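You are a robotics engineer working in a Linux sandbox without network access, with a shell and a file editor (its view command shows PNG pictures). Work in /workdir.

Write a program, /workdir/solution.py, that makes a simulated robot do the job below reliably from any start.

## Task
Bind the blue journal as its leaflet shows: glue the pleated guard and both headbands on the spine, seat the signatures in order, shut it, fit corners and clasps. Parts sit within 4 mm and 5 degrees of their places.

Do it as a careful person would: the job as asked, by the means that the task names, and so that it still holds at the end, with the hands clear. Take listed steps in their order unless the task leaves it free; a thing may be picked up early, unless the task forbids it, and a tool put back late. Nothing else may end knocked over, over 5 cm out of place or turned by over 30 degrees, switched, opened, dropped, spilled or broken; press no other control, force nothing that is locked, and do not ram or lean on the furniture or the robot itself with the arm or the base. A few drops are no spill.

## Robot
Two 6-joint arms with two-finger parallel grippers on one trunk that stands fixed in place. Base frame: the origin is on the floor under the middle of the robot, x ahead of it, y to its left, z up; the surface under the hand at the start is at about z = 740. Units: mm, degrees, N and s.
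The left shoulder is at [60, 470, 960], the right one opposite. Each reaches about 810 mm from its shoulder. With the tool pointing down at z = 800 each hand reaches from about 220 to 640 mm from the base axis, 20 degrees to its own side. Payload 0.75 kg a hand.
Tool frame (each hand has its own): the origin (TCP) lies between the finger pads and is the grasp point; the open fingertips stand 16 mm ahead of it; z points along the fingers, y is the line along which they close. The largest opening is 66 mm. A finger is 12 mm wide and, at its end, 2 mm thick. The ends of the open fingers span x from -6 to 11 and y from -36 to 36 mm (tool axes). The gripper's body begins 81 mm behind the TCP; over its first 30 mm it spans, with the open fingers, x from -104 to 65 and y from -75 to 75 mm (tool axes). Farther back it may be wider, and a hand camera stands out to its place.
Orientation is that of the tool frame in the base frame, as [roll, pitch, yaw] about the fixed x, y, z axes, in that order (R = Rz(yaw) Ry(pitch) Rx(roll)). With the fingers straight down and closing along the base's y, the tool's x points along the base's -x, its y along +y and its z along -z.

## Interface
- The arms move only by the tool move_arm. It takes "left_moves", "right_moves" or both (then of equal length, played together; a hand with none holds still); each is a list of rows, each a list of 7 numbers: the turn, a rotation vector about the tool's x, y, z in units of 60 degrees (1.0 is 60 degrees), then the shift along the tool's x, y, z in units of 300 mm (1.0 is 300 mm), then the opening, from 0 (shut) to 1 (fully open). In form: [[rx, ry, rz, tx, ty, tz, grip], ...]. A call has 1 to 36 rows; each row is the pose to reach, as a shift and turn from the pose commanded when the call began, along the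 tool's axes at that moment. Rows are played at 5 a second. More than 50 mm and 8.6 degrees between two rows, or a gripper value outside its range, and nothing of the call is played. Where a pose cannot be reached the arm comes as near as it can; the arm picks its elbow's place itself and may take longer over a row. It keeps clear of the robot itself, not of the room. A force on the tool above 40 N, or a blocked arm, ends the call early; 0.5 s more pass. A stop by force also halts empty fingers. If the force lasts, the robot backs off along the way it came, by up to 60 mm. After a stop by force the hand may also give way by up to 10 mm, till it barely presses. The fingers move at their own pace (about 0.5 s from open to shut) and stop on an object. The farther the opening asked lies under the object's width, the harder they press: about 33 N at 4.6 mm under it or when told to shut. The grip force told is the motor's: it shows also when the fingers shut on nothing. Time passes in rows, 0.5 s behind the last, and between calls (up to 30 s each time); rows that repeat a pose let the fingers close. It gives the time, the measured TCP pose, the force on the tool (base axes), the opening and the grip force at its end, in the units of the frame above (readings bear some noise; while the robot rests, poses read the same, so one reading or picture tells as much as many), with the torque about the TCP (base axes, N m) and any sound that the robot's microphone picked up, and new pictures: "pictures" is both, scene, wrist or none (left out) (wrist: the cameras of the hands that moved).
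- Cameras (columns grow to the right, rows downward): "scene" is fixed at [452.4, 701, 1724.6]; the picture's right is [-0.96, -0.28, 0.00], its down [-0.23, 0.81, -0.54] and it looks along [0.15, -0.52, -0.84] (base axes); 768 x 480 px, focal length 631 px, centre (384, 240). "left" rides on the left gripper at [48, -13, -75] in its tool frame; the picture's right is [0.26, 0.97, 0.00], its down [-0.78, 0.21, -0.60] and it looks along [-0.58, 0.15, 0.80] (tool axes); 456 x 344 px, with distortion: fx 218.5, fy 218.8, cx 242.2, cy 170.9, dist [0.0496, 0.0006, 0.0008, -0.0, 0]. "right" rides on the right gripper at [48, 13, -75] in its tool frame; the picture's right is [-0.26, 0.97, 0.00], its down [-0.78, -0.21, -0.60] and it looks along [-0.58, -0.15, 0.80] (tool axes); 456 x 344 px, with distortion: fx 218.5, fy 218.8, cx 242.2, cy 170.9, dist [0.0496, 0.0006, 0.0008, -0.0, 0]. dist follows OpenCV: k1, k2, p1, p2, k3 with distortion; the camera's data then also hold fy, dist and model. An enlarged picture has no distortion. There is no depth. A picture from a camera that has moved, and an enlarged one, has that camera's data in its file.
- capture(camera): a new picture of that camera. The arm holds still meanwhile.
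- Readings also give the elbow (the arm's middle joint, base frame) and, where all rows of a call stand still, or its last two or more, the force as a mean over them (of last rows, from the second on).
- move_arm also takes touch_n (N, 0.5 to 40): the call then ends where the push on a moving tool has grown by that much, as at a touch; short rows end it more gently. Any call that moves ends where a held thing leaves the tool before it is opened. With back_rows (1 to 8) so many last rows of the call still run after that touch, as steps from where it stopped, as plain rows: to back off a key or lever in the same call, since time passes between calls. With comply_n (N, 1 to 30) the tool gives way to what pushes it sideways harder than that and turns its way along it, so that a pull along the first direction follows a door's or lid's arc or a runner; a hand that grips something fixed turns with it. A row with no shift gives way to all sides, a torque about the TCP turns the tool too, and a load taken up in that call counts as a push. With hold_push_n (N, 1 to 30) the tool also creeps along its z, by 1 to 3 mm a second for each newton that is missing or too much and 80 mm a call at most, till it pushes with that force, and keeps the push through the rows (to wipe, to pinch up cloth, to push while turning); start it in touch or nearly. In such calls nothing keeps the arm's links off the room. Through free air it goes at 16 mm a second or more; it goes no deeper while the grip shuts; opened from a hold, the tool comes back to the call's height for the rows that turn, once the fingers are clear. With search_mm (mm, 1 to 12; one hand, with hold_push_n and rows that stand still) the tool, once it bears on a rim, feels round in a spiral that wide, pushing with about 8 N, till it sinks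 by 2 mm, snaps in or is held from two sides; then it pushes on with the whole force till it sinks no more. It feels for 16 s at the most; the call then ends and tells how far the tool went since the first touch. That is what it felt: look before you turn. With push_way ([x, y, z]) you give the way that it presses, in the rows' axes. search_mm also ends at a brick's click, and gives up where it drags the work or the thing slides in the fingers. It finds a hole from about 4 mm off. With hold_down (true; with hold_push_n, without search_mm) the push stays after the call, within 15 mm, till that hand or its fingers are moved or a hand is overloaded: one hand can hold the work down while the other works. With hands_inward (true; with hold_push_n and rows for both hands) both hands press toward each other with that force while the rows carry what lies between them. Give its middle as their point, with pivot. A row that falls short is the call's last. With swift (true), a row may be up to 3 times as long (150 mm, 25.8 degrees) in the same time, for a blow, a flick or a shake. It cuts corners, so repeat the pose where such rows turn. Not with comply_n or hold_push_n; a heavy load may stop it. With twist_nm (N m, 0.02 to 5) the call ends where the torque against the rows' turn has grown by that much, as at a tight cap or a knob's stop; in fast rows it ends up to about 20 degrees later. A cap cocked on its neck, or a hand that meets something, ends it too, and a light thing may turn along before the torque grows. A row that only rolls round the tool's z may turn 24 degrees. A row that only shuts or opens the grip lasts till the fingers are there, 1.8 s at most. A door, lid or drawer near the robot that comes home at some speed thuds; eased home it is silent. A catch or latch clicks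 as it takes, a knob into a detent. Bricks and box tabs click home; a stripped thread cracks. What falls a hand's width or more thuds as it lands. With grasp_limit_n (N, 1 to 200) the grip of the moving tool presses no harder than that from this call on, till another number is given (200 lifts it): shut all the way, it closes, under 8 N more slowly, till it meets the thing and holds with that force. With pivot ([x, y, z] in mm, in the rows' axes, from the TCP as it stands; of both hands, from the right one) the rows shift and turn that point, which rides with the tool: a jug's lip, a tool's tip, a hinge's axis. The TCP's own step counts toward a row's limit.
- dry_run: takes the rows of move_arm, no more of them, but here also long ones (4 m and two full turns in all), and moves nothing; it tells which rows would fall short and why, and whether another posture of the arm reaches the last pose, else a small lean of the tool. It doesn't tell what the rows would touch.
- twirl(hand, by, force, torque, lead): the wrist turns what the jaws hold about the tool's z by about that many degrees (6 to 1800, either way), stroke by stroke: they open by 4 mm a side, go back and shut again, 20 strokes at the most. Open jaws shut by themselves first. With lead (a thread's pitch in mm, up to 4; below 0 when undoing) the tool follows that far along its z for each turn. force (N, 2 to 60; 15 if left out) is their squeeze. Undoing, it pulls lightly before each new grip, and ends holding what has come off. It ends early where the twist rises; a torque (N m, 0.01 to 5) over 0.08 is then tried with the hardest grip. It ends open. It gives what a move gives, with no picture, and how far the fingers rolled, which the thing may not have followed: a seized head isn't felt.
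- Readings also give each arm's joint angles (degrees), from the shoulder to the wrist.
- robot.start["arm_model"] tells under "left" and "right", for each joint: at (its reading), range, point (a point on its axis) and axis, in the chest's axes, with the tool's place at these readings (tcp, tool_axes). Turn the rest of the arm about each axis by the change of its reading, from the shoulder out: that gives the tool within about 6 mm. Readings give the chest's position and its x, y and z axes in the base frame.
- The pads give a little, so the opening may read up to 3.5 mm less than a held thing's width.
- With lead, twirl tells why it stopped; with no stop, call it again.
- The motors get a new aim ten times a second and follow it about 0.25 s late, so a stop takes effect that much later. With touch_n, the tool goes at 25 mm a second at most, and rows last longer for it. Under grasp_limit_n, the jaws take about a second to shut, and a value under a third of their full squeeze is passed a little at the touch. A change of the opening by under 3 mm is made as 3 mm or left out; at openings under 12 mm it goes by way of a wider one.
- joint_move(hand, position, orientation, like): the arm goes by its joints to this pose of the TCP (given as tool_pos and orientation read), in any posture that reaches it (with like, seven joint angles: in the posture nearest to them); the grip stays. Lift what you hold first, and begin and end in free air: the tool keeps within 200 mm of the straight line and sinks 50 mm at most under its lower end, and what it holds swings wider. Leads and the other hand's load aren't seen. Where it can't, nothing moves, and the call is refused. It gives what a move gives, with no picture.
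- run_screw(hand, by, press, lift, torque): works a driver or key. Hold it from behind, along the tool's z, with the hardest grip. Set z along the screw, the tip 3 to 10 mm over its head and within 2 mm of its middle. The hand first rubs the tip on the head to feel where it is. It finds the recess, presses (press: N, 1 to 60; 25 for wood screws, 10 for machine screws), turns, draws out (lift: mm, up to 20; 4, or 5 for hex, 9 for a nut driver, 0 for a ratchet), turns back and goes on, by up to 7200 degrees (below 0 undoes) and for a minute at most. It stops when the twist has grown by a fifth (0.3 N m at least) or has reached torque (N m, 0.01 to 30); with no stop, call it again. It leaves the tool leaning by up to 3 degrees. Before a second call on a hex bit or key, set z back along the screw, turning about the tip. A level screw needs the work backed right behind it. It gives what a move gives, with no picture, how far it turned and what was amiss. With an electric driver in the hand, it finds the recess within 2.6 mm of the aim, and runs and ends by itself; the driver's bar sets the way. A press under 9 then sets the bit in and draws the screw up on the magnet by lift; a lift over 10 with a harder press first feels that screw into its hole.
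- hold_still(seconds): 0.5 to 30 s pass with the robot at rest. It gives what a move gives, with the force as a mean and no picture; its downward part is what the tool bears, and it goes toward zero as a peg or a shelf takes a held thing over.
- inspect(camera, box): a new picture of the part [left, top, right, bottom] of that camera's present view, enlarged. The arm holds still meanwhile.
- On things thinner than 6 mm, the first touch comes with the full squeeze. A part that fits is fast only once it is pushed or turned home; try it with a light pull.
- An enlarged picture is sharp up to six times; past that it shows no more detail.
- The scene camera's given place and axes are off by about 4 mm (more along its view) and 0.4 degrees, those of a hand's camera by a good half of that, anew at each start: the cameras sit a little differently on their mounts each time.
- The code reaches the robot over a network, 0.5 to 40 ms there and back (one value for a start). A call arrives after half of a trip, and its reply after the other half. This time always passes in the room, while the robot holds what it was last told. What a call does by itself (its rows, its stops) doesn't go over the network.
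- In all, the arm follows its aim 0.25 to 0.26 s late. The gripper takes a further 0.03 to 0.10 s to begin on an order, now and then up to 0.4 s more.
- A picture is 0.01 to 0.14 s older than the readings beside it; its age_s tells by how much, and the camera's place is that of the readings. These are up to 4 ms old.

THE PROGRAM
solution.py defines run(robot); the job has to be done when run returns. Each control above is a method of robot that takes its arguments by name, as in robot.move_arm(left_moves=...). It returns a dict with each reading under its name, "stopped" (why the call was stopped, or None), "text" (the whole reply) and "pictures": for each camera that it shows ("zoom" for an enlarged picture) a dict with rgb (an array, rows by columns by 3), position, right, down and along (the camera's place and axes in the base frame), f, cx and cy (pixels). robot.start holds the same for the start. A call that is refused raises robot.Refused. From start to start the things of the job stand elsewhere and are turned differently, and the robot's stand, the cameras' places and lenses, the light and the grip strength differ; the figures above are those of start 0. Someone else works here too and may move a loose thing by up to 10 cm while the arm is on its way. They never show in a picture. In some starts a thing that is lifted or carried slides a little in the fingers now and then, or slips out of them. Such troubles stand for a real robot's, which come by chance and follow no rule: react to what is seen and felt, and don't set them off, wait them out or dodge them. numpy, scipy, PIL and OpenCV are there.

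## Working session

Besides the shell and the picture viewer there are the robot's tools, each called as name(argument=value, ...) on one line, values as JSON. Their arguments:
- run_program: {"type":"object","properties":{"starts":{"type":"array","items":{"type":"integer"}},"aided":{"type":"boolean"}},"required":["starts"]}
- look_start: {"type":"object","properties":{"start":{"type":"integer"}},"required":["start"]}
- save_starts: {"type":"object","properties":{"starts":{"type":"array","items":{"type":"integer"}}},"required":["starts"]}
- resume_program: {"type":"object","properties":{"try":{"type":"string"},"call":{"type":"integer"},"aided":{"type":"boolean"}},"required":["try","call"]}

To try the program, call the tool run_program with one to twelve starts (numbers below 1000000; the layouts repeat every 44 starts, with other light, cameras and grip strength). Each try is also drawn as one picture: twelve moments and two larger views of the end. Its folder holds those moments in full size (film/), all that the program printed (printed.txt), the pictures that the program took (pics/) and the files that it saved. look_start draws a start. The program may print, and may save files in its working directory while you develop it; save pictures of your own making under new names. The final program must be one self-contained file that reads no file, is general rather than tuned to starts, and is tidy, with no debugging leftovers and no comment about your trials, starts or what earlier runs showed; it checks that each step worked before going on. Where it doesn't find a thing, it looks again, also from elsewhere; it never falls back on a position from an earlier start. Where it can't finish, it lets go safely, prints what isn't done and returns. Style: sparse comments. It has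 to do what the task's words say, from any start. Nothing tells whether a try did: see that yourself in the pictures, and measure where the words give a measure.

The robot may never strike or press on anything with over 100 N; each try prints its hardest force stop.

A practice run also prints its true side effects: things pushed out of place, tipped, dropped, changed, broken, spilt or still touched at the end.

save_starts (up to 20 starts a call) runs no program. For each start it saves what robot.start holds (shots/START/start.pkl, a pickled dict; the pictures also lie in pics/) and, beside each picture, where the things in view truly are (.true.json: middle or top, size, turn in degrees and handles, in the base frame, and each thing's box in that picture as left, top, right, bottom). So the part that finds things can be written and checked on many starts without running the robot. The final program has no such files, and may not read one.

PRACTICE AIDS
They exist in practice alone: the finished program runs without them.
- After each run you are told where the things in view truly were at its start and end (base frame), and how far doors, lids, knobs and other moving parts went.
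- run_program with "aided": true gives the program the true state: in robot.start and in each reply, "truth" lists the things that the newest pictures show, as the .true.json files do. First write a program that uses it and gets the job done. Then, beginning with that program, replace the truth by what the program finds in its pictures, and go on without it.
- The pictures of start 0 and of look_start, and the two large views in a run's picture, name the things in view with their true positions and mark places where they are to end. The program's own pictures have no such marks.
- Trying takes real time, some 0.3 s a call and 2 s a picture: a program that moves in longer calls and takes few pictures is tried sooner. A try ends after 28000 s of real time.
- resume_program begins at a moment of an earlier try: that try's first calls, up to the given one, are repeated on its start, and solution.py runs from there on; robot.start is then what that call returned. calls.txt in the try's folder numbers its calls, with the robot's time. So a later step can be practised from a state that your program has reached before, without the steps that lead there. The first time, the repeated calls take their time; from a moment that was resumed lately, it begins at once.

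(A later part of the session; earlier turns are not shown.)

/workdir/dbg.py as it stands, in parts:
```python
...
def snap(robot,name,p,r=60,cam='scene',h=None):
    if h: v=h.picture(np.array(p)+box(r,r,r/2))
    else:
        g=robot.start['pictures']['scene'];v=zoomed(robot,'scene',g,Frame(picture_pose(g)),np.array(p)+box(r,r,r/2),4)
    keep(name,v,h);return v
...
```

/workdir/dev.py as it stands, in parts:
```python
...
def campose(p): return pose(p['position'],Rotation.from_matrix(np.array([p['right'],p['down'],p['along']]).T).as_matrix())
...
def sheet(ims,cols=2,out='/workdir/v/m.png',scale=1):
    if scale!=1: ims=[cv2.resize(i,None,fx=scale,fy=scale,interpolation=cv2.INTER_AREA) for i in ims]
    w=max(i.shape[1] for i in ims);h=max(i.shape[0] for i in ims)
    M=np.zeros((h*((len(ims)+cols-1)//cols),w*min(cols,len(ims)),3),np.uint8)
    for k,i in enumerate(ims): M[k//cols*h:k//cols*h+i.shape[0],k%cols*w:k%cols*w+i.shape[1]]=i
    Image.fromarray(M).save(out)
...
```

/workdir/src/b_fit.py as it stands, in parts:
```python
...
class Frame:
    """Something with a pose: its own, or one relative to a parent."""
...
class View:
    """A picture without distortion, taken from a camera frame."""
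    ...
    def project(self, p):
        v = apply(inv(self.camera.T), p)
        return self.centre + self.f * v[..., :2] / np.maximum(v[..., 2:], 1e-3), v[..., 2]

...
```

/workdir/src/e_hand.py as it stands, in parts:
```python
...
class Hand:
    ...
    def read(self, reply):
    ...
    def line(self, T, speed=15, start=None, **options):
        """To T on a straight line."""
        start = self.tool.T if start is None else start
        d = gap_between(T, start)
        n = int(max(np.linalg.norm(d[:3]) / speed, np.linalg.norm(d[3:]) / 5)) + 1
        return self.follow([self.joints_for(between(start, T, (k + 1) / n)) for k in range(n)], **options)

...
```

```bash
cd /workdir && cat t18.py t19.py dev.py fitp.py show.py e.py; python3 - <<'E'
import json
d=json.load(open('shots/0/pics/000_scene.true.json'))
for t in d['things']: print(t)
E
```

```text
exec(open('fitp.py').read())
c=np.array([502,65,774.]);V=views_of('runs/011_start7/log.pkl','^(parts|corner|clasp|guard|band|bottle)')
def corner(P):
    g=P.get;s=[(box((-g('cl'),g('cw')),g('cy'),(0,g('ct'))),'brass'),(box((0,g('cw')),g('cy'),(-g('ch'),0)),'brass')]
    for w in(1,-1):
        s.append((np.array([(x,w*(y+t),z) for x,y,z in((0,g('cy'),0),(-g('cl'),g('cy'),0),(-g('cx1'),g('cy')+g('cf')*.2,-g('cz1')),(-g('cx2'),g('cy')+g('cf'),-g('ch')),(-.5,g('cy')+g('cf'),-g('ch'))) for t in(0,-1)]),'brass'))
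    return s
def clasp(P):
    g=P.get;s=[(box(g('kx'),g('ky'),(0,g('kt'))),'brass'),(ring([g('kr'),g('kr'),g('kr')*.6],[g('kt'),g('kt')+1,g('kt')+3],12),'brass',0)]
    for w in(1,-1):
        s.append((box(g('kx'),(w*g('ky'),w*(g('ky')-g('kt'))),(-g('kz'),0)),'brass'))
        s.append((prism([(w*g('ky'),-g('kz')),(w*(g('ky')-g('kt')),-g('kz')),(w*g('kf'),-g('kh')),(w*(g('kf')-.8),-g('kh'))],0,g('kx')),'brass'))
    return s
def guard(P):
    g=P.get;s=[(box(g('gx'),g('gy'),(0,2)),'cloth')]+[(box((w*g('gx'),w*(g('gx')-g('gw'))),g('gy'),(0,g('gh'))),'cloth') for w in(1,-1)]
    for k in range(6):
        y=(k-2.5)*g('gp');t=g('gy')-2.5*g('gp');s.append((prism([(y-t,0),(y+t,0),(y+t,g('gs')),(y,g('gt')),(y-t,g('gs'))],0,g('gx')),'cloth'))
    return s
def band(P):
    g=P.get;a=np.radians(np.arange(-0,181,30))
    return [(box(g('hx'),g('hy'),(0,g('hz'))),'cloth'),(prism(np.c_[g('hr')*np.cos(a),g('hz')+g('hr')*np.sin(a)],1,g('hy')),'stripe')]
def fix(P):
    g=P.get
    return [(box((g('x0'),g('x1')),(g('y0'),405),(-34,-26)),'wood'),(box(g('bx'),g('by'),(-26,-4)),'block'),(ring(g('or'),[-26,g('oz')],24,(g('ox'),g('oy'))),'cork')]+[(box((g('s0'),g('s1')),(y-g('sy'),y+g('sy')),(-26,g('sz'))),'steel') for y in(g('ya'),g('yb'))]
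P=dict(cl=25,cw=1.2,cy=3.7,ct=1.2,ch=24,cx1=23,cz1=5,cx2=5,cf=.8,kx=8,ky=29,kt=1.5,kr=4.5,kz=14,kf=30,kh=19,gx=75.5,gy=19,gw=1.5,gh=16,gp=7.2,gs=16,gt=19,hx=4,hy=18,hz=11.5,hr=4,x0=-162,x1=123,y0=-405,bx=95,by=100,oz=20,ox=65,oy=-335,s0=-140,s1=-50,sy=2,sz=14,ya=-285,yb=-345);P['or']=22
sig={k:1. for k in P};sig.update({k:3 for k in 'x0 x1 y0 s0 s1 oz or cx1 cz1 cx2 kz'.split()})
F=Body('fix',None,pose(c));B=[(F,'fix')];pri={v.tool:spread(.7,.15) for v in V}
for y in(-285,-345):
    for x,a in((-140,180),(-50,0)):
        b=Body('corner',None,pose(c+[x,y,14],rot(a*Z)));B.append((b,'corner'));pri[b]=spread([1,.4,1],1.5)
for x,a in((-95,4),(-145,-5)): b=Body('clasp',None,pose(c+[x,-200,-7],rot(a*Z)));B.append((b,'clasp'));pri[b]=spread([.4,.4,1],[.1,.1,.5])
b=Body('guard',None,pose(c+[25,-185,-26],rot(2*Z)));B.append((b,'guard'));pri[b]=spread([.4,.4,.1],[.1,.1,.5])
for x,y,a in((73,-376,70),(28,-270,96)): b=Body('band',None,pose(c+[x,y,-26],rot(a*Z)));B.append((b,'band'));pri[b]=spread([.4,.4,.1],[.1,.1,.5])
fitp(dict(fix=fix,corner=corner,clasp=clasp,guard=guard,band=band),P,sig,B,V,pri,caseW(c),widths=(6,4,3,2,1.5,1.2,1,1))
for b,k in B: print(k,b.p-c,rotvec(b.R))
bs=[b for b,k in B];pick='parts0 corner0 corner2 corner3 cornerfar3 corner4 clasp2 clasp4 guard1 guardend0 guardend2 band1'.split()
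sheet([draw(v,bs,bs+v.fingers,S=1) for v in V if v.name in pick],4)
exec(open('fitp.py').read())
c=np.array([502,65,774.])+[-.35,-.4,0];V=views_of('runs/011_start7/log.pkl','^(rack[013]|rackend[013]|rackside|parts[024]|bottle[12]|loc)')
YS=(198,236,274,312,350)
def fix(P):
    g=P.get
    return [(box((g('x0'),g('x1')),(g('y0'),g('y1')),(g('z0'),-26)),'wood'),(box(g('bx'),g('by'),(-26,-4)),'block'),(ring(24,[-26,20],24,(65,-335)),'cork')]+[(box((g('r0'),g('r1')),(y+w*g('ri'),y+w*g('ro')),(-26,g('rz'))),'cork') for y in YS for w in(1,-1)]
def sig_(name,k):
    def f(P):
        g=P.get;t=(k-2)*g('tp')
        return [(prism([(-g('sb'),0),(g('sb'),0),(g('sy'),g('sc')),(g('sy'),g('sz')),(-g('sy'),g('sz')),(-g('sy'),g('sc'))],0,g('sx')),'paper'),(box((t-g('tw'),t+g('tw')),g('ty'),(g('t0'),g('t1'))),name)]
    return f
def bot(P):
    g=P.get;return [(ring(g('br'),[g('b0'),g('b1')],24),'white')]
P=dict(x0=-162,x1=122,y0=-402,y1=402,z0=-34,bx=95,by=100,r0=-60,r1=40,ri=3.5,ro=9.5,rz=-6,tp=27.5,sb=1,sy=2.5,sc=3,sz=92,sx=73,tw=11,ty=2.6,t0=88,t1=105,br=17,b0=48,b1=117)
sig={k:3. for k in P};sig.update(sb=.5,sc=1,sy=.4,ty=.4,z0=1,ri=1,ro=1)
F=Body('fix',None,pose(c));B=[(F,'fix'),(Body('bot',None,pose(c+[65,-335,-26])),'bot')];pri={v.tool:spread(.7,.15) for v in V};bl=dict(fix=fix,bot=bot)
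for k,(n,y) in enumerate(zip(('red','yellow','green','blue','purple'),(274,198,350,236,312))):
    bl[n]=sig_(n,k);b=Body(n,None,pose(c+[-10,y,-26]));B.append((b,n));pri[b]=spread([.3,.3,.1],[.7,.05,.2])
pri[B[1][0]]=spread([.5,.5,.01],1)
W=caseW(c)
fitp(bl,P,sig,B,V,pri,W,widths=(8,6,4,3,2,1.5,1.2,1),step=1)
for b,k in B: print(k,b.p-c,rotvec(b.R))
bs=[b for b,k in B]+W;pick='rack0 rack1 rack3 rackend0 rackend1 rackend3 rackside0 rackside1 parts0 parts2 bottle1 bottle2'.split()
sheet([draw(v,bs,bs+v.fingers,S=1) for v in V if v.name in pick],4)
import glob,pickle,time,json,sys
for f in sorted(glob.glob('/workdir/src/[a-y]_*.py')): exec(compile(open(f).read(),f,'exec'))
from PIL import Image
np.set_printoptions(precision=2,suppress=True,linewidth=170)
def campose(p): return pose(p['position'],Rotation.from_matrix(np.array([p['right'],p['down'],p['along']]).T).as_matrix())
def draw(view,bodies,world=None,S=2,fit=None):
    im=cv2.resize(view.rgb,None,fx=S,fy=S,interpolation=cv2.INTER_CUBIC)
    for e in outline([view],bodies,world or bodies,most=600):
        e.measure(4);t=e.match(1.0)[1]
        for (u,v),w in zip(e.uv,t): cv2.circle(im,(int(((u+.5)*S-.5)*16),int(((v+.5)*S-.5)*16)),14,(0,255,0) if w>.5 else (255,0,255),-1,cv2.LINE_AA,4)
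    return im
def sheet(ims,cols=2,out='/workdir/v/m.png',scale=1):
    if scale!=1: ims=[cv2.resize(i,None,fx=scale,fy=scale,interpolation=cv2.INTER_AREA) for i in ims]
    w=max(i.shape[1] for i in ims);h=max(i.shape[0] for i in ims)
    M=np.zeros((h*((len(ims)+cols-1)//cols),w*min(cols,len(ims)),3),np.uint8)
    for k,i in enumerate(ims): M[k//cols*h:k//cols*h+i.shape[0],k%cols*w:k%cols*w+i.shape[1]]=i
    Image.fromarray(M).save(out)
def toolpose(r,h): return pose(r[h+'_tool_pos'],Rotation.from_euler('xyz',r[h+'_orientation'],degrees=True).as_matrix())
def plot(rows,out='/workdir/v/m.png',W=1400,H=170):
    M=np.full((H*len(rows),W,3),255,np.uint8)
    for r,ser in enumerate(rows):
        lo=min(np.min(s) for s in ser);hi=max(np.max(s) for s in ser)+1e-9
        yy=lambda v:int(r*H+H-8-(v-lo)/(hi-lo)*(H-16))
        st=10**np.floor(np.log10(hi-lo));st=st/2 if (hi-lo)/st<3 else st
        for g in np.arange(np.ceil(lo/st)*st,hi,st): cv2.line(M,(40,yy(g)),(W,yy(g)),(220,220,220));cv2.putText(M,f'{g:.3g}',(0,yy(g)+4),0,.35,(0,0,0))
        for s,c in zip(ser,[(0,0,0),(255,0,0),(0,150,0),(0,0,255),(200,0,200),(0,180,180)]):
            P=np.array([(int(40+i*(W-50)/max(len(s)-1,1)),yy(v)) for i,v in enumerate(s)],np.int32)
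            cv2.polylines(M,[P],False,c,1,cv2.LINE_AA)
            for p in P: cv2.circle(M,tuple(p.tolist()),2,c,-1)
        cv2.line(M,(0,r*H),(W,r*H),(0,0,0))
    Image.fromarray(M).save(out)
exec(open('/workdir/dev.py').read())
def views_of(path,rx):
    import re
    out=[];fr={}
    for l in pickle.load(open(path,'rb')):
        if re.search(rx,l['name']):
            k=l['cam'].round(3).tobytes()
            if k not in fr: fr[k]=Frame(l['tool'] if l['tool'] is not None else l['cam'])
            v=View(l['pic'],Frame(l['cam'],fr[k]));v.name=l['name'];v.tool=fr[k]
            v.fingers=[Body('finger',s,fr[k].T@pose(w*l['gap']/2*Y),fr[k]) for s,w in zip(FINGERS,(1,-1))] if l['tool'] is not None else []
            out.append(v)
    return out
def fitp(builders,P,sig,bodies,views,priors,world=(),widths=(5,3,2,1.5,1.2,1.0),step=.5):
    """builders: {kind:fn(P)->solids}; bodies: list of (Body,kind); priors {frame:cov}"""
    names=list(sig);P0=dict(P);frames=list(priors);T0=[f.local.copy() for f in frames];n=len(names)
    for width in widths:
        sh={k:Shape(b(P),step) for k,b in builders.items()};dP={}
        for k,b in builders.items():
            c=sh[k].corners;dP[k]=np.stack([(np.vstack([s[0] for s in b({**P,m:P[m]+.01})])-c)/.01 for m in names],-1)
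        for b,k in bodies: b.shape=sh[k]
        kind={id(b):k for b,k in bodies};B=[b for b,k in bodies]
        H=np.zeros((n+6*len(frames),)*2);g=np.zeros(len(H))
        for i,m in enumerate(names): H[i,i]=sig[m]**-2;g[i]=H[i,i]*(P0[m]-P[m])
        for i,f in enumerate(frames):
            s=slice(n+6*i,n+6*i+6);H[s,s]=np.linalg.inv(priors[f]+1e-8*np.eye(6));g[s]=H[s,s]@gap_between(T0[i] if f.parent is None else f.parent.T@T0[i],f.T)
        got=tot=0
        for v in views:
            wd=width*max(1,v.f/500)
            for e in outline([v],B+list(world),B+list(world)+v.fingers):
                e.measure(int(2.5*wd+3));off,tr=e.match(wd);p=e.points();Jp=np.zeros((e.n,n))
                if id(e.body) in kind:
                    k=kind[id(e.body)];S=sh[k];idx=np.argmin(((S.pts[None]-e.local[:,None])**2).sum(-1),1);d=unit(S.dirs[idx])
                    rel=S.corners[None]-e.local[:,None];t=np.einsum('ijk,ik->ij',rel,d);on=np.linalg.norm(rel-t[...,None]*d[:,None],axis=-1)<1e-3
                    a=np.where(on&(t>0),t,1e9).argmin(1);b=np.where(on&(t<0),-t,1e9).argmin(1);i=np.arange(e.n);w=(-t[i,b]/(t[i,a]-t[i,b]))[:,None,None]
                    D=e.body.R@(w*dP[k][a]+(1-w)*dP[k][b]);Jp=np.einsum('ij,ijk,ikl->il',e.normal,v.motion(p,e.body,e.body)[:,:,:3],D)
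                J=np.hstack([Jp]+[np.einsum('ij,ijk->ik',e.normal,v.motion(p,e.body,f)) for f in frames])
                w=tr*e.weight*min(e.spacing/25,1)/max(.7,wd/2)**2;H+=J.T@(J*w[:,None]);g+=J.T@(w*off);got+=(tr*e.weight).sum();tot+=e.weight.sum()
        d=np.linalg.solve(H,g)
        for i,m in enumerate(names): P[m]+=d[i]
        for i,f in enumerate(frames): f.T=nudge(f.T,d[n+6*i:n+6*i+6])
    C=np.sqrt(np.diag(np.linalg.inv(H)));print('share',round(got/tot,2),' '.join(f'{m}={P[m]:.2f}({C[i]:.2f})' for i,m in enumerate(names)))
    for b,k in bodies: b.shape=Shape(builders[k](P),step)
def ring(r,zs,n=16,c=(0,0)): return np.array([(c[0]+a*np.cos(t),c[1]+a*np.sin(t),z) for a,z in zip(np.broadcast_to(r,len(zs)),zs) for t in np.arange(n)*2*np.pi/n])
def caseW(c):
    sp=Body('spine',SPINE,pose(c));return [sp,Body('f',FRONT,sp.T@pose([0,23,0]),sp),Body('b',BACK,sp.T@pose([0,-23,0],rot(180*Z)),sp)]
import sys,pickle,glob,re
exec(open('/workdir/dev.py').read())
d=sys.argv[1] if '/' in sys.argv[1] else sorted(glob.glob(f'/workdir/runs/*_start{sys.argv[1]}'))[-1]
L=[l for l in pickle.load(open(d+'/log.pkl','rb')) if re.search(sys.argv[2],l['name'])]
a=sys.argv[4].split(':') if len(sys.argv)>4 else ['','']
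L=L[slice(*[int(x) if x else None for x in a])]
ims=[]
for l in L:
    im=l.get('shown',l['pic']['rgb']);im=cv2.resize(im,(456,int(456*im.shape[0]/im.shape[1])),interpolation=cv2.INTER_AREA);cv2.putText(im,l['name'],(3,14),0,.5,(0,0,0),3);cv2.putText(im,l['name'],(3,14),0,.5,(255,255,0),1);ims.append(im)
sheet(ims,int(sys.argv[3]) if len(sys.argv)>3 else 3);print(d,len(ims))
def run(robot):
  try:
    c,W,h,r=setup(robot)
    P=np.array([400,-60,960.])
    T=pose([330,170,990],rot(-90*Z)@rot(-55*Y)@DOWN);go(h,T)
    for k,(L,yaw,gap) in enumerate(((10,0,66),(10,45,66),(10,90,66),(10,90,0),(10,135,0),(60,90,66))):
        r.jaws(gap);go(r,pose([370,-120,900],lean(L,yaw)))
        v=h.picture(apply(r.tool.T,box(70,70,(-190,20))));keep(f'side{k}',v,h,other=r.tool.T.copy(),ogap=r.gap,oq=r.q)
        v=snap(robot,f'scene{k}',r.tool.p+[0,0,90],120);LOG[-1].update(other=r.tool.T.copy(),ogap=r.gap)
    print(robot.start['arm_model']['right'])
  finally: dump()
{'name': 'pleated guard', 'centre': [556.0, -114.0, 757.0], 'size': [38.0, 151.0, 19.0], 'yaw': -103.0, 'tilt': 0, 'foot_top_z': [748.0, 767.0], 'box': [414, 138, 492, 180]}
{'name': 'striped headband', 'centre': [451.0, -246.0, 756.0], 'size': [36.0, 8.0, 16.0], 'yaw': 173.0, 'tilt': 0, 'foot_top_z': [748.0, 763.0], 'box': [507, 119, 516, 128]}
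{'name': 'striped headband', 'centre': [504.0, -296.0, 756.0], 'size': [36.0, 8.0, 16.0], 'yaw': 102.0, 'tilt': 0, 'foot_top_z': [748.0, 763.0], 'box': [493, 94, 498, 111]}
{'name': 'red tabbed signature', 'centre': [492.0, 339.0, 800.0], 'size': [5.0, 146.0, 105.0], 'yaw': -90.0, 'tilt': 0, 'foot_top_z': [748.0, 853.0], 'box': [383, 347, 479, 396]}
{'name': 'yellow tabbed signature', 'centre': [492.0, 263.0, 800.0], 'size': [5.0, 146.0, 105.0], 'yaw': -90.0, 'tilt': 0, 'foot_top_z': [748.0, 853.0], 'box': [396, 304, 489, 349]}
{'name': 'green tabbed signature', 'centre': [492.0, 415.0, 800.0], 'size': [5.0, 146.0, 105.0], 'yaw': -90.0, 'tilt': 0, 'foot_top_z': [748.0, 853.0], 'box': [368, 395, 469, 443]}
{'name': 'blue tabbed signature', 'centre': [492.0, 301.0, 800.0], 'size': [5.0, 146.0, 105.0], 'yaw': -90.0, 'tilt': 0, 'foot_top_z': [748.0, 853.0], 'box': [390, 325, 485, 372]}
{'name': 'purple tabbed signature', 'centre': [492.0, 377.0, 800.0], 'size': [5.0, 146.0, 105.0], 'yaw': -90.0, 'tilt': 0, 'foot_top_z': [748.0, 853.0], 'box': [376, 369, 474, 419]}
{'name': 'brass corner', 'centre': [441.0, -220.0, 776.0], 'size': [9.0, 27.0, 26.0], 'yaw': -90.0, 'tilt': 0, 'foot_top_z': [763.0, 789.0], 'box': [513, 121, 529, 132]}
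{'name': 'brass corner', 'centre': [373.0, -220.0, 776.0], 'size': [9.0, 27.0, 26.0], 'yaw': 90.0, 'tilt': 0, 'foot_top_z': [763.0, 789.0], 'box': [549, 128, 563, 141]}
{'name': 'brass corner', 'centre': [441.0, -280.0, 776.0], 'size': [9.0, 27.0, 26.0], 'yaw': -90.0, 'tilt': 0, 'foot_top_z': [763.0, 789.0], 'box': [518, 100, 533, 111]}
{'name': 'brass corner', 'centre': [373.0, -280.0, 776.0], 'size': [9.0, 27.0, 26.0], 'yaw': 90.0, 'tilt': 0, 'foot_top_z': [763.0, 789.0], 'box': [554, 107, 567, 120]}
{'name': 'brass clasp', 'centre': [407.0, -135.0, 760.0], 'size': [60.0, 16.0, 24.0], 'yaw': -86.0, 'tilt': 0, 'foot_top_z': [748.0, 772.0], 'box': [523, 153, 536, 184]}
{'name': 'brass clasp', 'centre': [357.0, -135.0, 760.0], 'size': [60.0, 16.0, 24.0], 'yaw': -95.0, 'tilt': 0, 'foot_top_z': [748.0, 772.0], 'box': [546, 159, 563, 190]}
{'name': 'case back board', 'centre': [502.0, -14.0, 772.0], 'handles': [[502.0, -66.0, 772.0]], 'moves': 'turns', 'axis': [-1.0, 0.0, 0.0], 'pivot': [502.0, 42.0, 774.0], 'now': -0.0, 'shut_open': [90.0, 0.0], 'box': [418, 169, 520, 235]}
{'name': 'blue journal case', 'centre': [502.0, 65.0, 772.0], 'size': [46.0, 170.0, 4.0], 'yaw': -90.0, 'tilt': 0, 'foot_top_z': [770.0, 774.0], 'box': [411, 215, 509, 257]}
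```

View /workdir/start0/pics/000_scene.png

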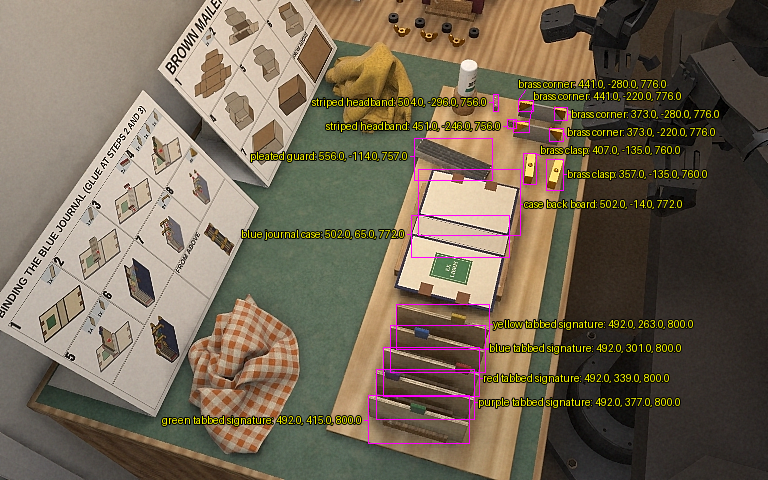

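View /workdir/v/leaf.png

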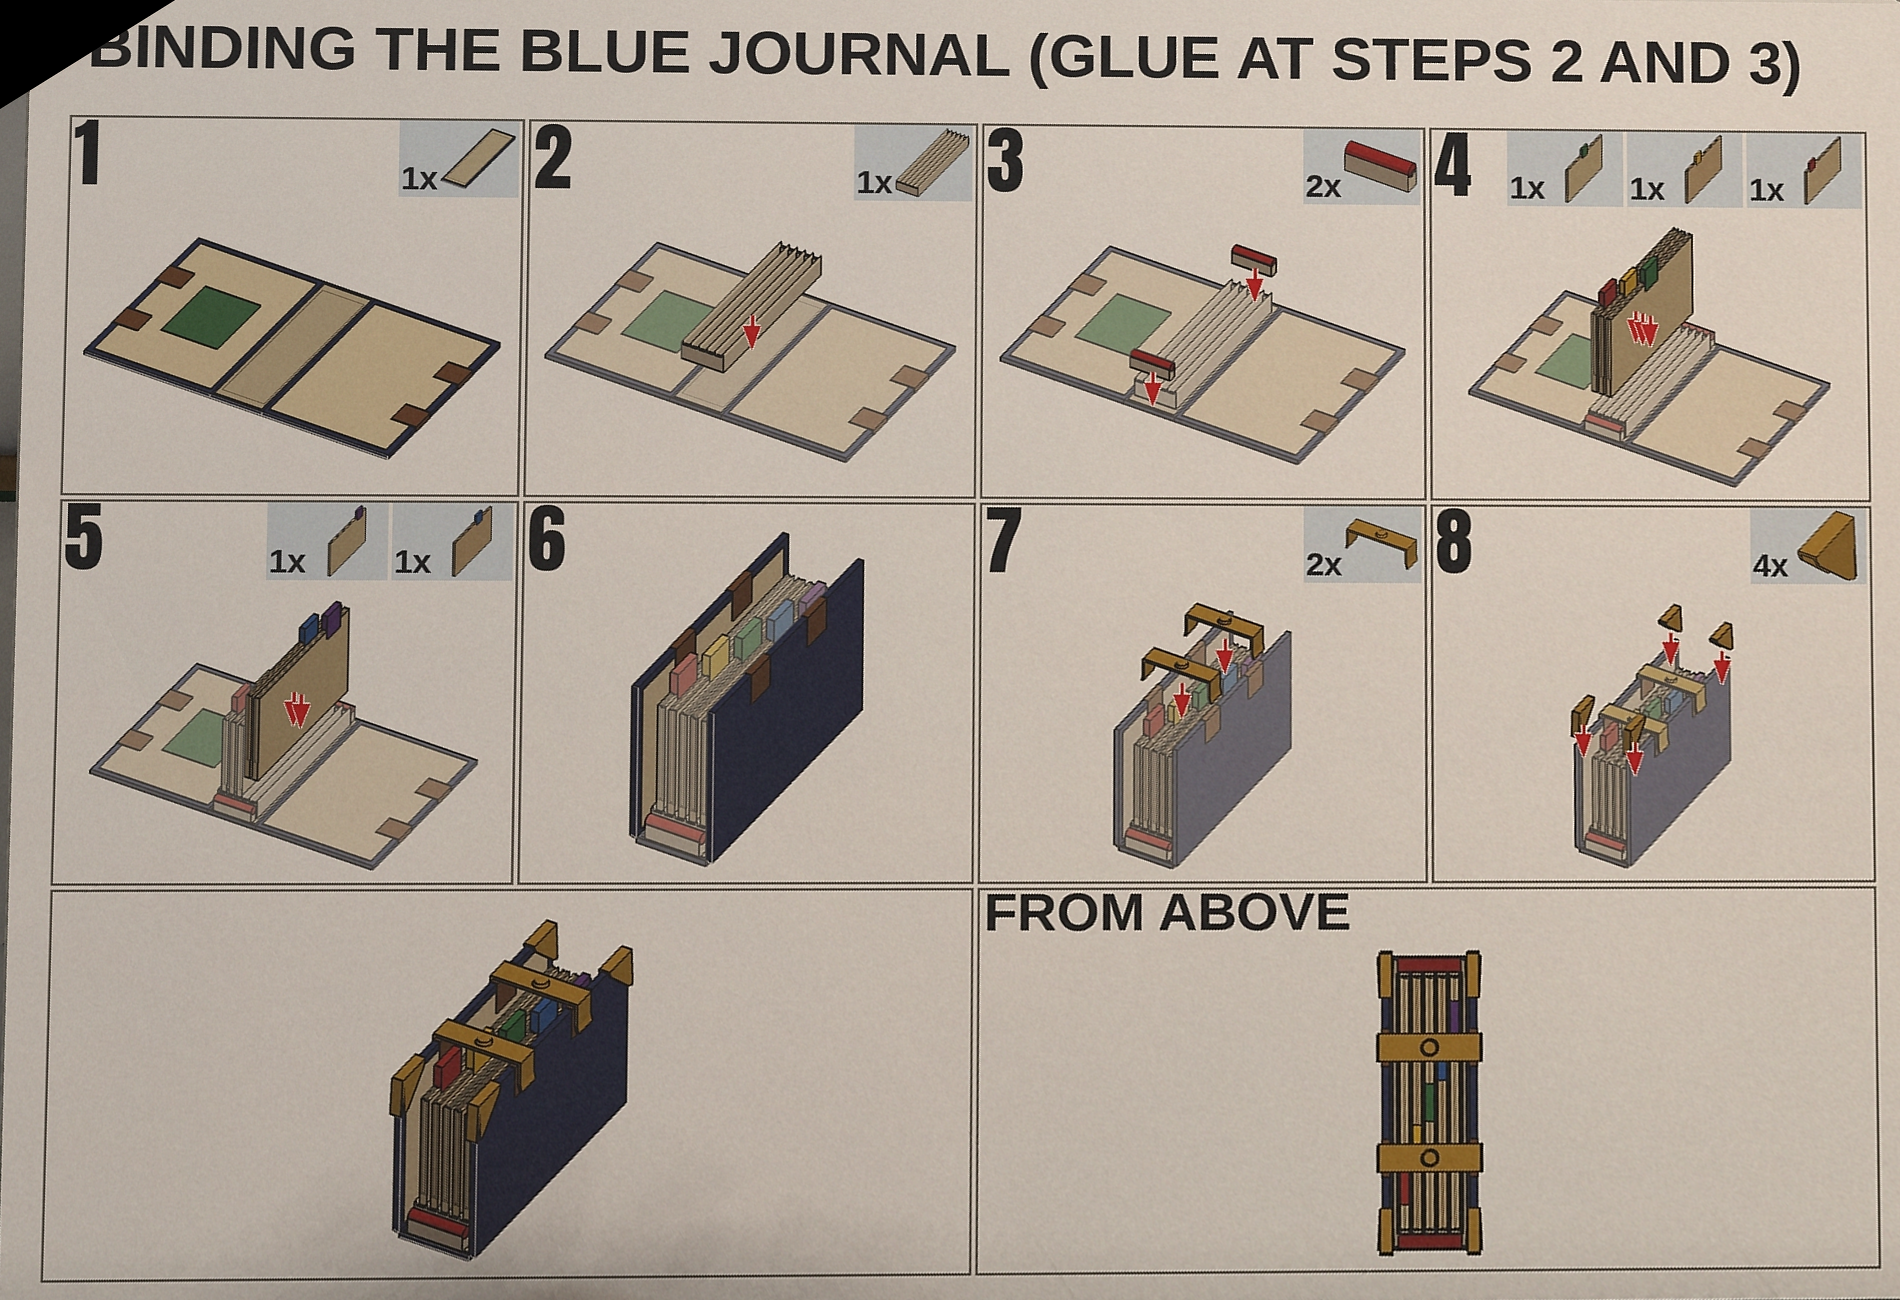

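save_starts(starts=[12,13,14,15,16,17,18,19,20,21,22,23,24,25,26,27,28,29,30,31])

```text
shots/12: start.pkl, pics/000_scene.true.json, pics/000_right.true.json, pics/000_left.true.json
shots/13: start.pkl, pics/000_scene.true.json, pics/000_right.true.json, pics/000_left.true.json
shots/14: start.pkl, pics/000_scene.true.json, pics/000_right.true.json, pics/000_left.true.json
shots/15: start.pkl, pics/000_scene.true.json, pics/000_right.true.json, pics/000_left.true.json
shots/16: start.pkl, pics/000_scene.true.json, pics/000_right.true.json, pics/000_left.true.json
shots/17: start.pkl, pics/000_scene.true.json, pics/000_right.true.json, pics/000_left.true.json
shots/18: start.pkl, pics/000_scene.true.json, pics/000_right.true.json, pics/000_left.true.json
shots/19: start.pkl, pics/000_scene.true.json, pics/000_right.true.json, pics/000_left.true.json
shots/20: start.pkl, pics/000_scene.true.json, pics/000_right.true.json, pics/000_left.true.json
shots/21: start.pkl, pics/000_scene.true.json, pics/000_right.true.json, pics/000_left.true.json
shots/22: start.pkl, pics/000_scene.true.json, pics/000_right.true.json, pics/000_left.true.json
shots/23: start.pkl, pics/000_scene.true.json, pics/000_right.true.json, pics/000_left.true.json
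shots/24: start.pkl, pics/000_scene.true.json, pics/000_right.true.json, pics/000_left.true.json
shots/25: start.pkl, pics/000_scene.true.json, pics/000_right.true.json, pics/000_left.true.json
shots/26: start.pkl, pics/000_scene.true.json, pics/000_right.true.json, pics/000_left.true.json
shots/27: start.pkl, pics/000_scene.true.json, pics/000_right.true.json, pics/000_left.true.json
shots/28: start.pkl, pics/000_scene.true.json, pics/000_right.true.json, pics/000_left.true.json
shots/29: start.pkl, pics/000_scene.true.json, pics/000_right.true.json, pics/000_left.true.json
shots/30: start.pkl, pics/000_scene.true.json, pics/000_right.true.json, pics/000_left.true.json
shots/31: start.pkl, pics/000_scene.true.json, pics/000_right.true.json, pics/000_left.true.json
```

```bash
cd /workdir && cat > t21.py <<'E'
import json,glob,numpy as np
for s in range(32):
    T={}
    th=[]
    for c in('scene','right','left'):
        for t in json.load(open(f'shots/{s}/pics/000_{c}.true.json'))['things']:
            if not any(t['name']==u['name'] and t['centre']==u['centre'] for u in th): th.append(t)
    b=[t for t in th if t['name']=='case back board'] or [t for t in th if 'front board' in t['name']]
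    c=np.array(b[0]['pivot'])+[0,23 if 'back' in b[0]['name'] else -23,0]
    o=[]
    for t in th:
        if 'yaw' not in t: continue
        p=np.array(t['centre'])-c;n=t['name']
        d=f"({p[0]:.0f},{p[1]:.0f},{p[2]:.0f} y{t['yaw']:.0f}"+(f" T{t['tilt']}" if t['tilt'] else '')+')'
        if 'guard' in n and (np.hypot(p[0]-25,p[1]+185)>2 or t['tilt']): o.append('G'+d)
        if 'headband' in n: o.append('h'+d)
        if 'clasp' in n and (min(np.hypot(p[0]-x,p[1]+200) for x in(-95,-145))>2 or t['tilt']): o.append('CLASP'+d)
        if 'corner' in n and (min(np.hypot(p[0]-x,p[1]-y) for x in(-61,-129) for y in(-285,-345))>2 or t['tilt']): o.append('CORNER'+d)
        if 'signature' in n and (abs(p[0]+10)>1 or t['tilt'] or dict(red=274,yellow=198,green=350,blue=236,purple=312)[n.split()[0]]!=round(p[1])): o.append(n[:3]+d)
        if 'journal' in n and (np.abs(p[:2]).max()>.5 or t['yaw']!=-90): o.append('CASE'+d)
    print(s,c[:2],' '.join(o))
E
python3 t21.py
```

```text
0 [502.  65.] G(54,-179,-17 y-103) h(-51,-311,-18 y173) h(2,-361,-18 y102)
1 [502.  65.] h(-30,-401,-21 y83 T17) h(9,-400,-21 y-99 T18)
2 [502.  15.] G(-166,-76,-17 y-177 T21) h(128,-297,-20 y166 T22) h(8,-249,-18 y59)
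3 [552.  15.] G(39,-179,-17 y102) h(-27,-378,-18 y-160) h(19,-260,-18 y-46)
4 [502. 115.] h(-3,-300,-18 y135) h(32,-256,-18 y-148) CLASP(-157,-218,-18 y-27 T8)
5 [452. 115.] G(-158,63,-17 y-1) h(-7,-340,-18 y7) h(119,-308,-18 y67)
6 [452.  65.] h(96,-278,-18 y36) h(144,-295,-26 y102)
7 [502.  65.] h(73,-376,-18 y160) h(28,-270,-18 y-174)
8 [452. 115.] h(-21,-385,-18 y-143) h(116,-310,-18 y-4)
9 [452. 115.] h(142,-263,-30 y-126 T90) h(7,-319,-18 y90)
10 [452. 115.] h(-1,-274,-18 y-160) h(134,-305,-21 y25 T17)
11 [552. 115.] h(141,-311,-30 y122 T90) h(12,-329,-18 y137)
12 [452.  65.] h(36,-257,-18 y-76) h(1,-371,-18 y-116)
13 [452. 115.] h(-12,-320,-18 y-107) h(-83,-249,-18 y-173)
14 [452. 115.] h(-120,-368,-18 y-174) h(-33,-410,-30 y-33 T90)
15 [502. 115.] G(111,-175,-17 y87) h(78,-271,-18 y-108) h(41,-386,-18 y-112) CLASP(-44,-211,-14 y118)
16 [552. 115.] h(135,-271,-22 y-19 T16) h(136,-319,-22 y-31 T15)
17 [502.  15.] G(-140,-48,-17 y166) h(-158,-316,-18 y-161) h(125,-251,-19 y180 T27) CLASP(28,-193,-14 y164)
18 [552. 115.] h(138,-278,-22 y176 T14) h(39,-406,-30 y152 T90)
19 [452. 115.] h(1,-404,-30 y-166 T90) h(54,-263,-18 y163)
20 [502. 165.] h(-9,-250,-18 y-171) h(140,-318,-30 y64 T90)
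21 [452. 115.] h(-176,-331,-22 y163 T15) h(-63,-372,-18 y-4)
22 [452. 165.] h(20,-255,-18 y-84) h(-11,-366,-18 y-176)
23 [552.  65.] G(16,-179,-17 y104) h(-75,-373,-18 y21) h(-25,-383,-18 y99)
24 [552.  15.] h(133,-314,-21 y-175 T17) h(-30,-256,-18 y158)
25 [502.  65.] G(-177,-38,-20 y2 T13) h(-38,-375,-18 y-146) h(-13,-265,-18 y-9) CLASP(-13,-198,-14 y-102) CLASP(-101,-196,-14 y155)
26 [452. 115.] h(118,-277,-18 y-80) h(-11,-325,-18 y55) CLASP(-155,-217,-18 y135 T8)
27 [502. 115.] h(-13,-256,-18 y-107) h(16,-317,-18 y-97)
28 [552.  15.] G(128,-165,-18 y175 T16) h(148,-296,-26 y-92) CLASP(-86,-203,-14 y104)
29 [452. 115.] h(-3,-330,-18 y102) h(-94,-315,-18 y-98)
30 [452. 115.] G(65,-166,-17 y-88) h(-56,-257,-18 y-23)
31 [502.  65.] h(-172,-396,-30 y-50 T90) h(-6,-399,-21 y98 T19)
```

```bash
cd /workdir && cat > t22.py <<'E'
exec(open('dev.py').read())
import re
ims=[]
for s in (20,22,14,17,25,31,28,18):
    st=pickle.load(open(f'shots/{s}/start.pkl','rb'));p=st['pictures']['scene'];v=View(p,Frame(campose(p)))
    th=json.load(open(f'shots/{s}/pics/000_scene.true.json'))['things'];b=[t for t in th if 'board' in t['name']][0]
    c=np.array(b['pivot'])+[0,23 if 'back' in b['name'] else -23,0]
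    ys,xs=np.meshgrid(np.arange(480,-760,-2.),np.arange(380,-300,-2.))
    P=c+np.stack([xs,ys,0*xs-33],-1);im=cv2.remap(v.rgb,*v.project(P)[0].astype(np.float32).transpose(2,0,1),cv2.INTER_CUBIC)
    for y in range(-700,500,100): cv2.putText(im,str(y),(int((480-y)/2)-12,335),0,.35,(0,255,255));cv2.line(im,(int((480-y)/2),320),(int((480-y)/2),325),(0,255,255))
    for x in range(-200,400,100): cv2.putText(im,str(x),(590,int((380-x)/2)+4),0,.35,(0,255,255))
    cv2.putText(im,f'{s} {c[:2]}',(3,14),0,.5,(255,255,0));ims.append(im)
sheet(ims,2)
E
python3 t22.py
```

```text
(no output)
```

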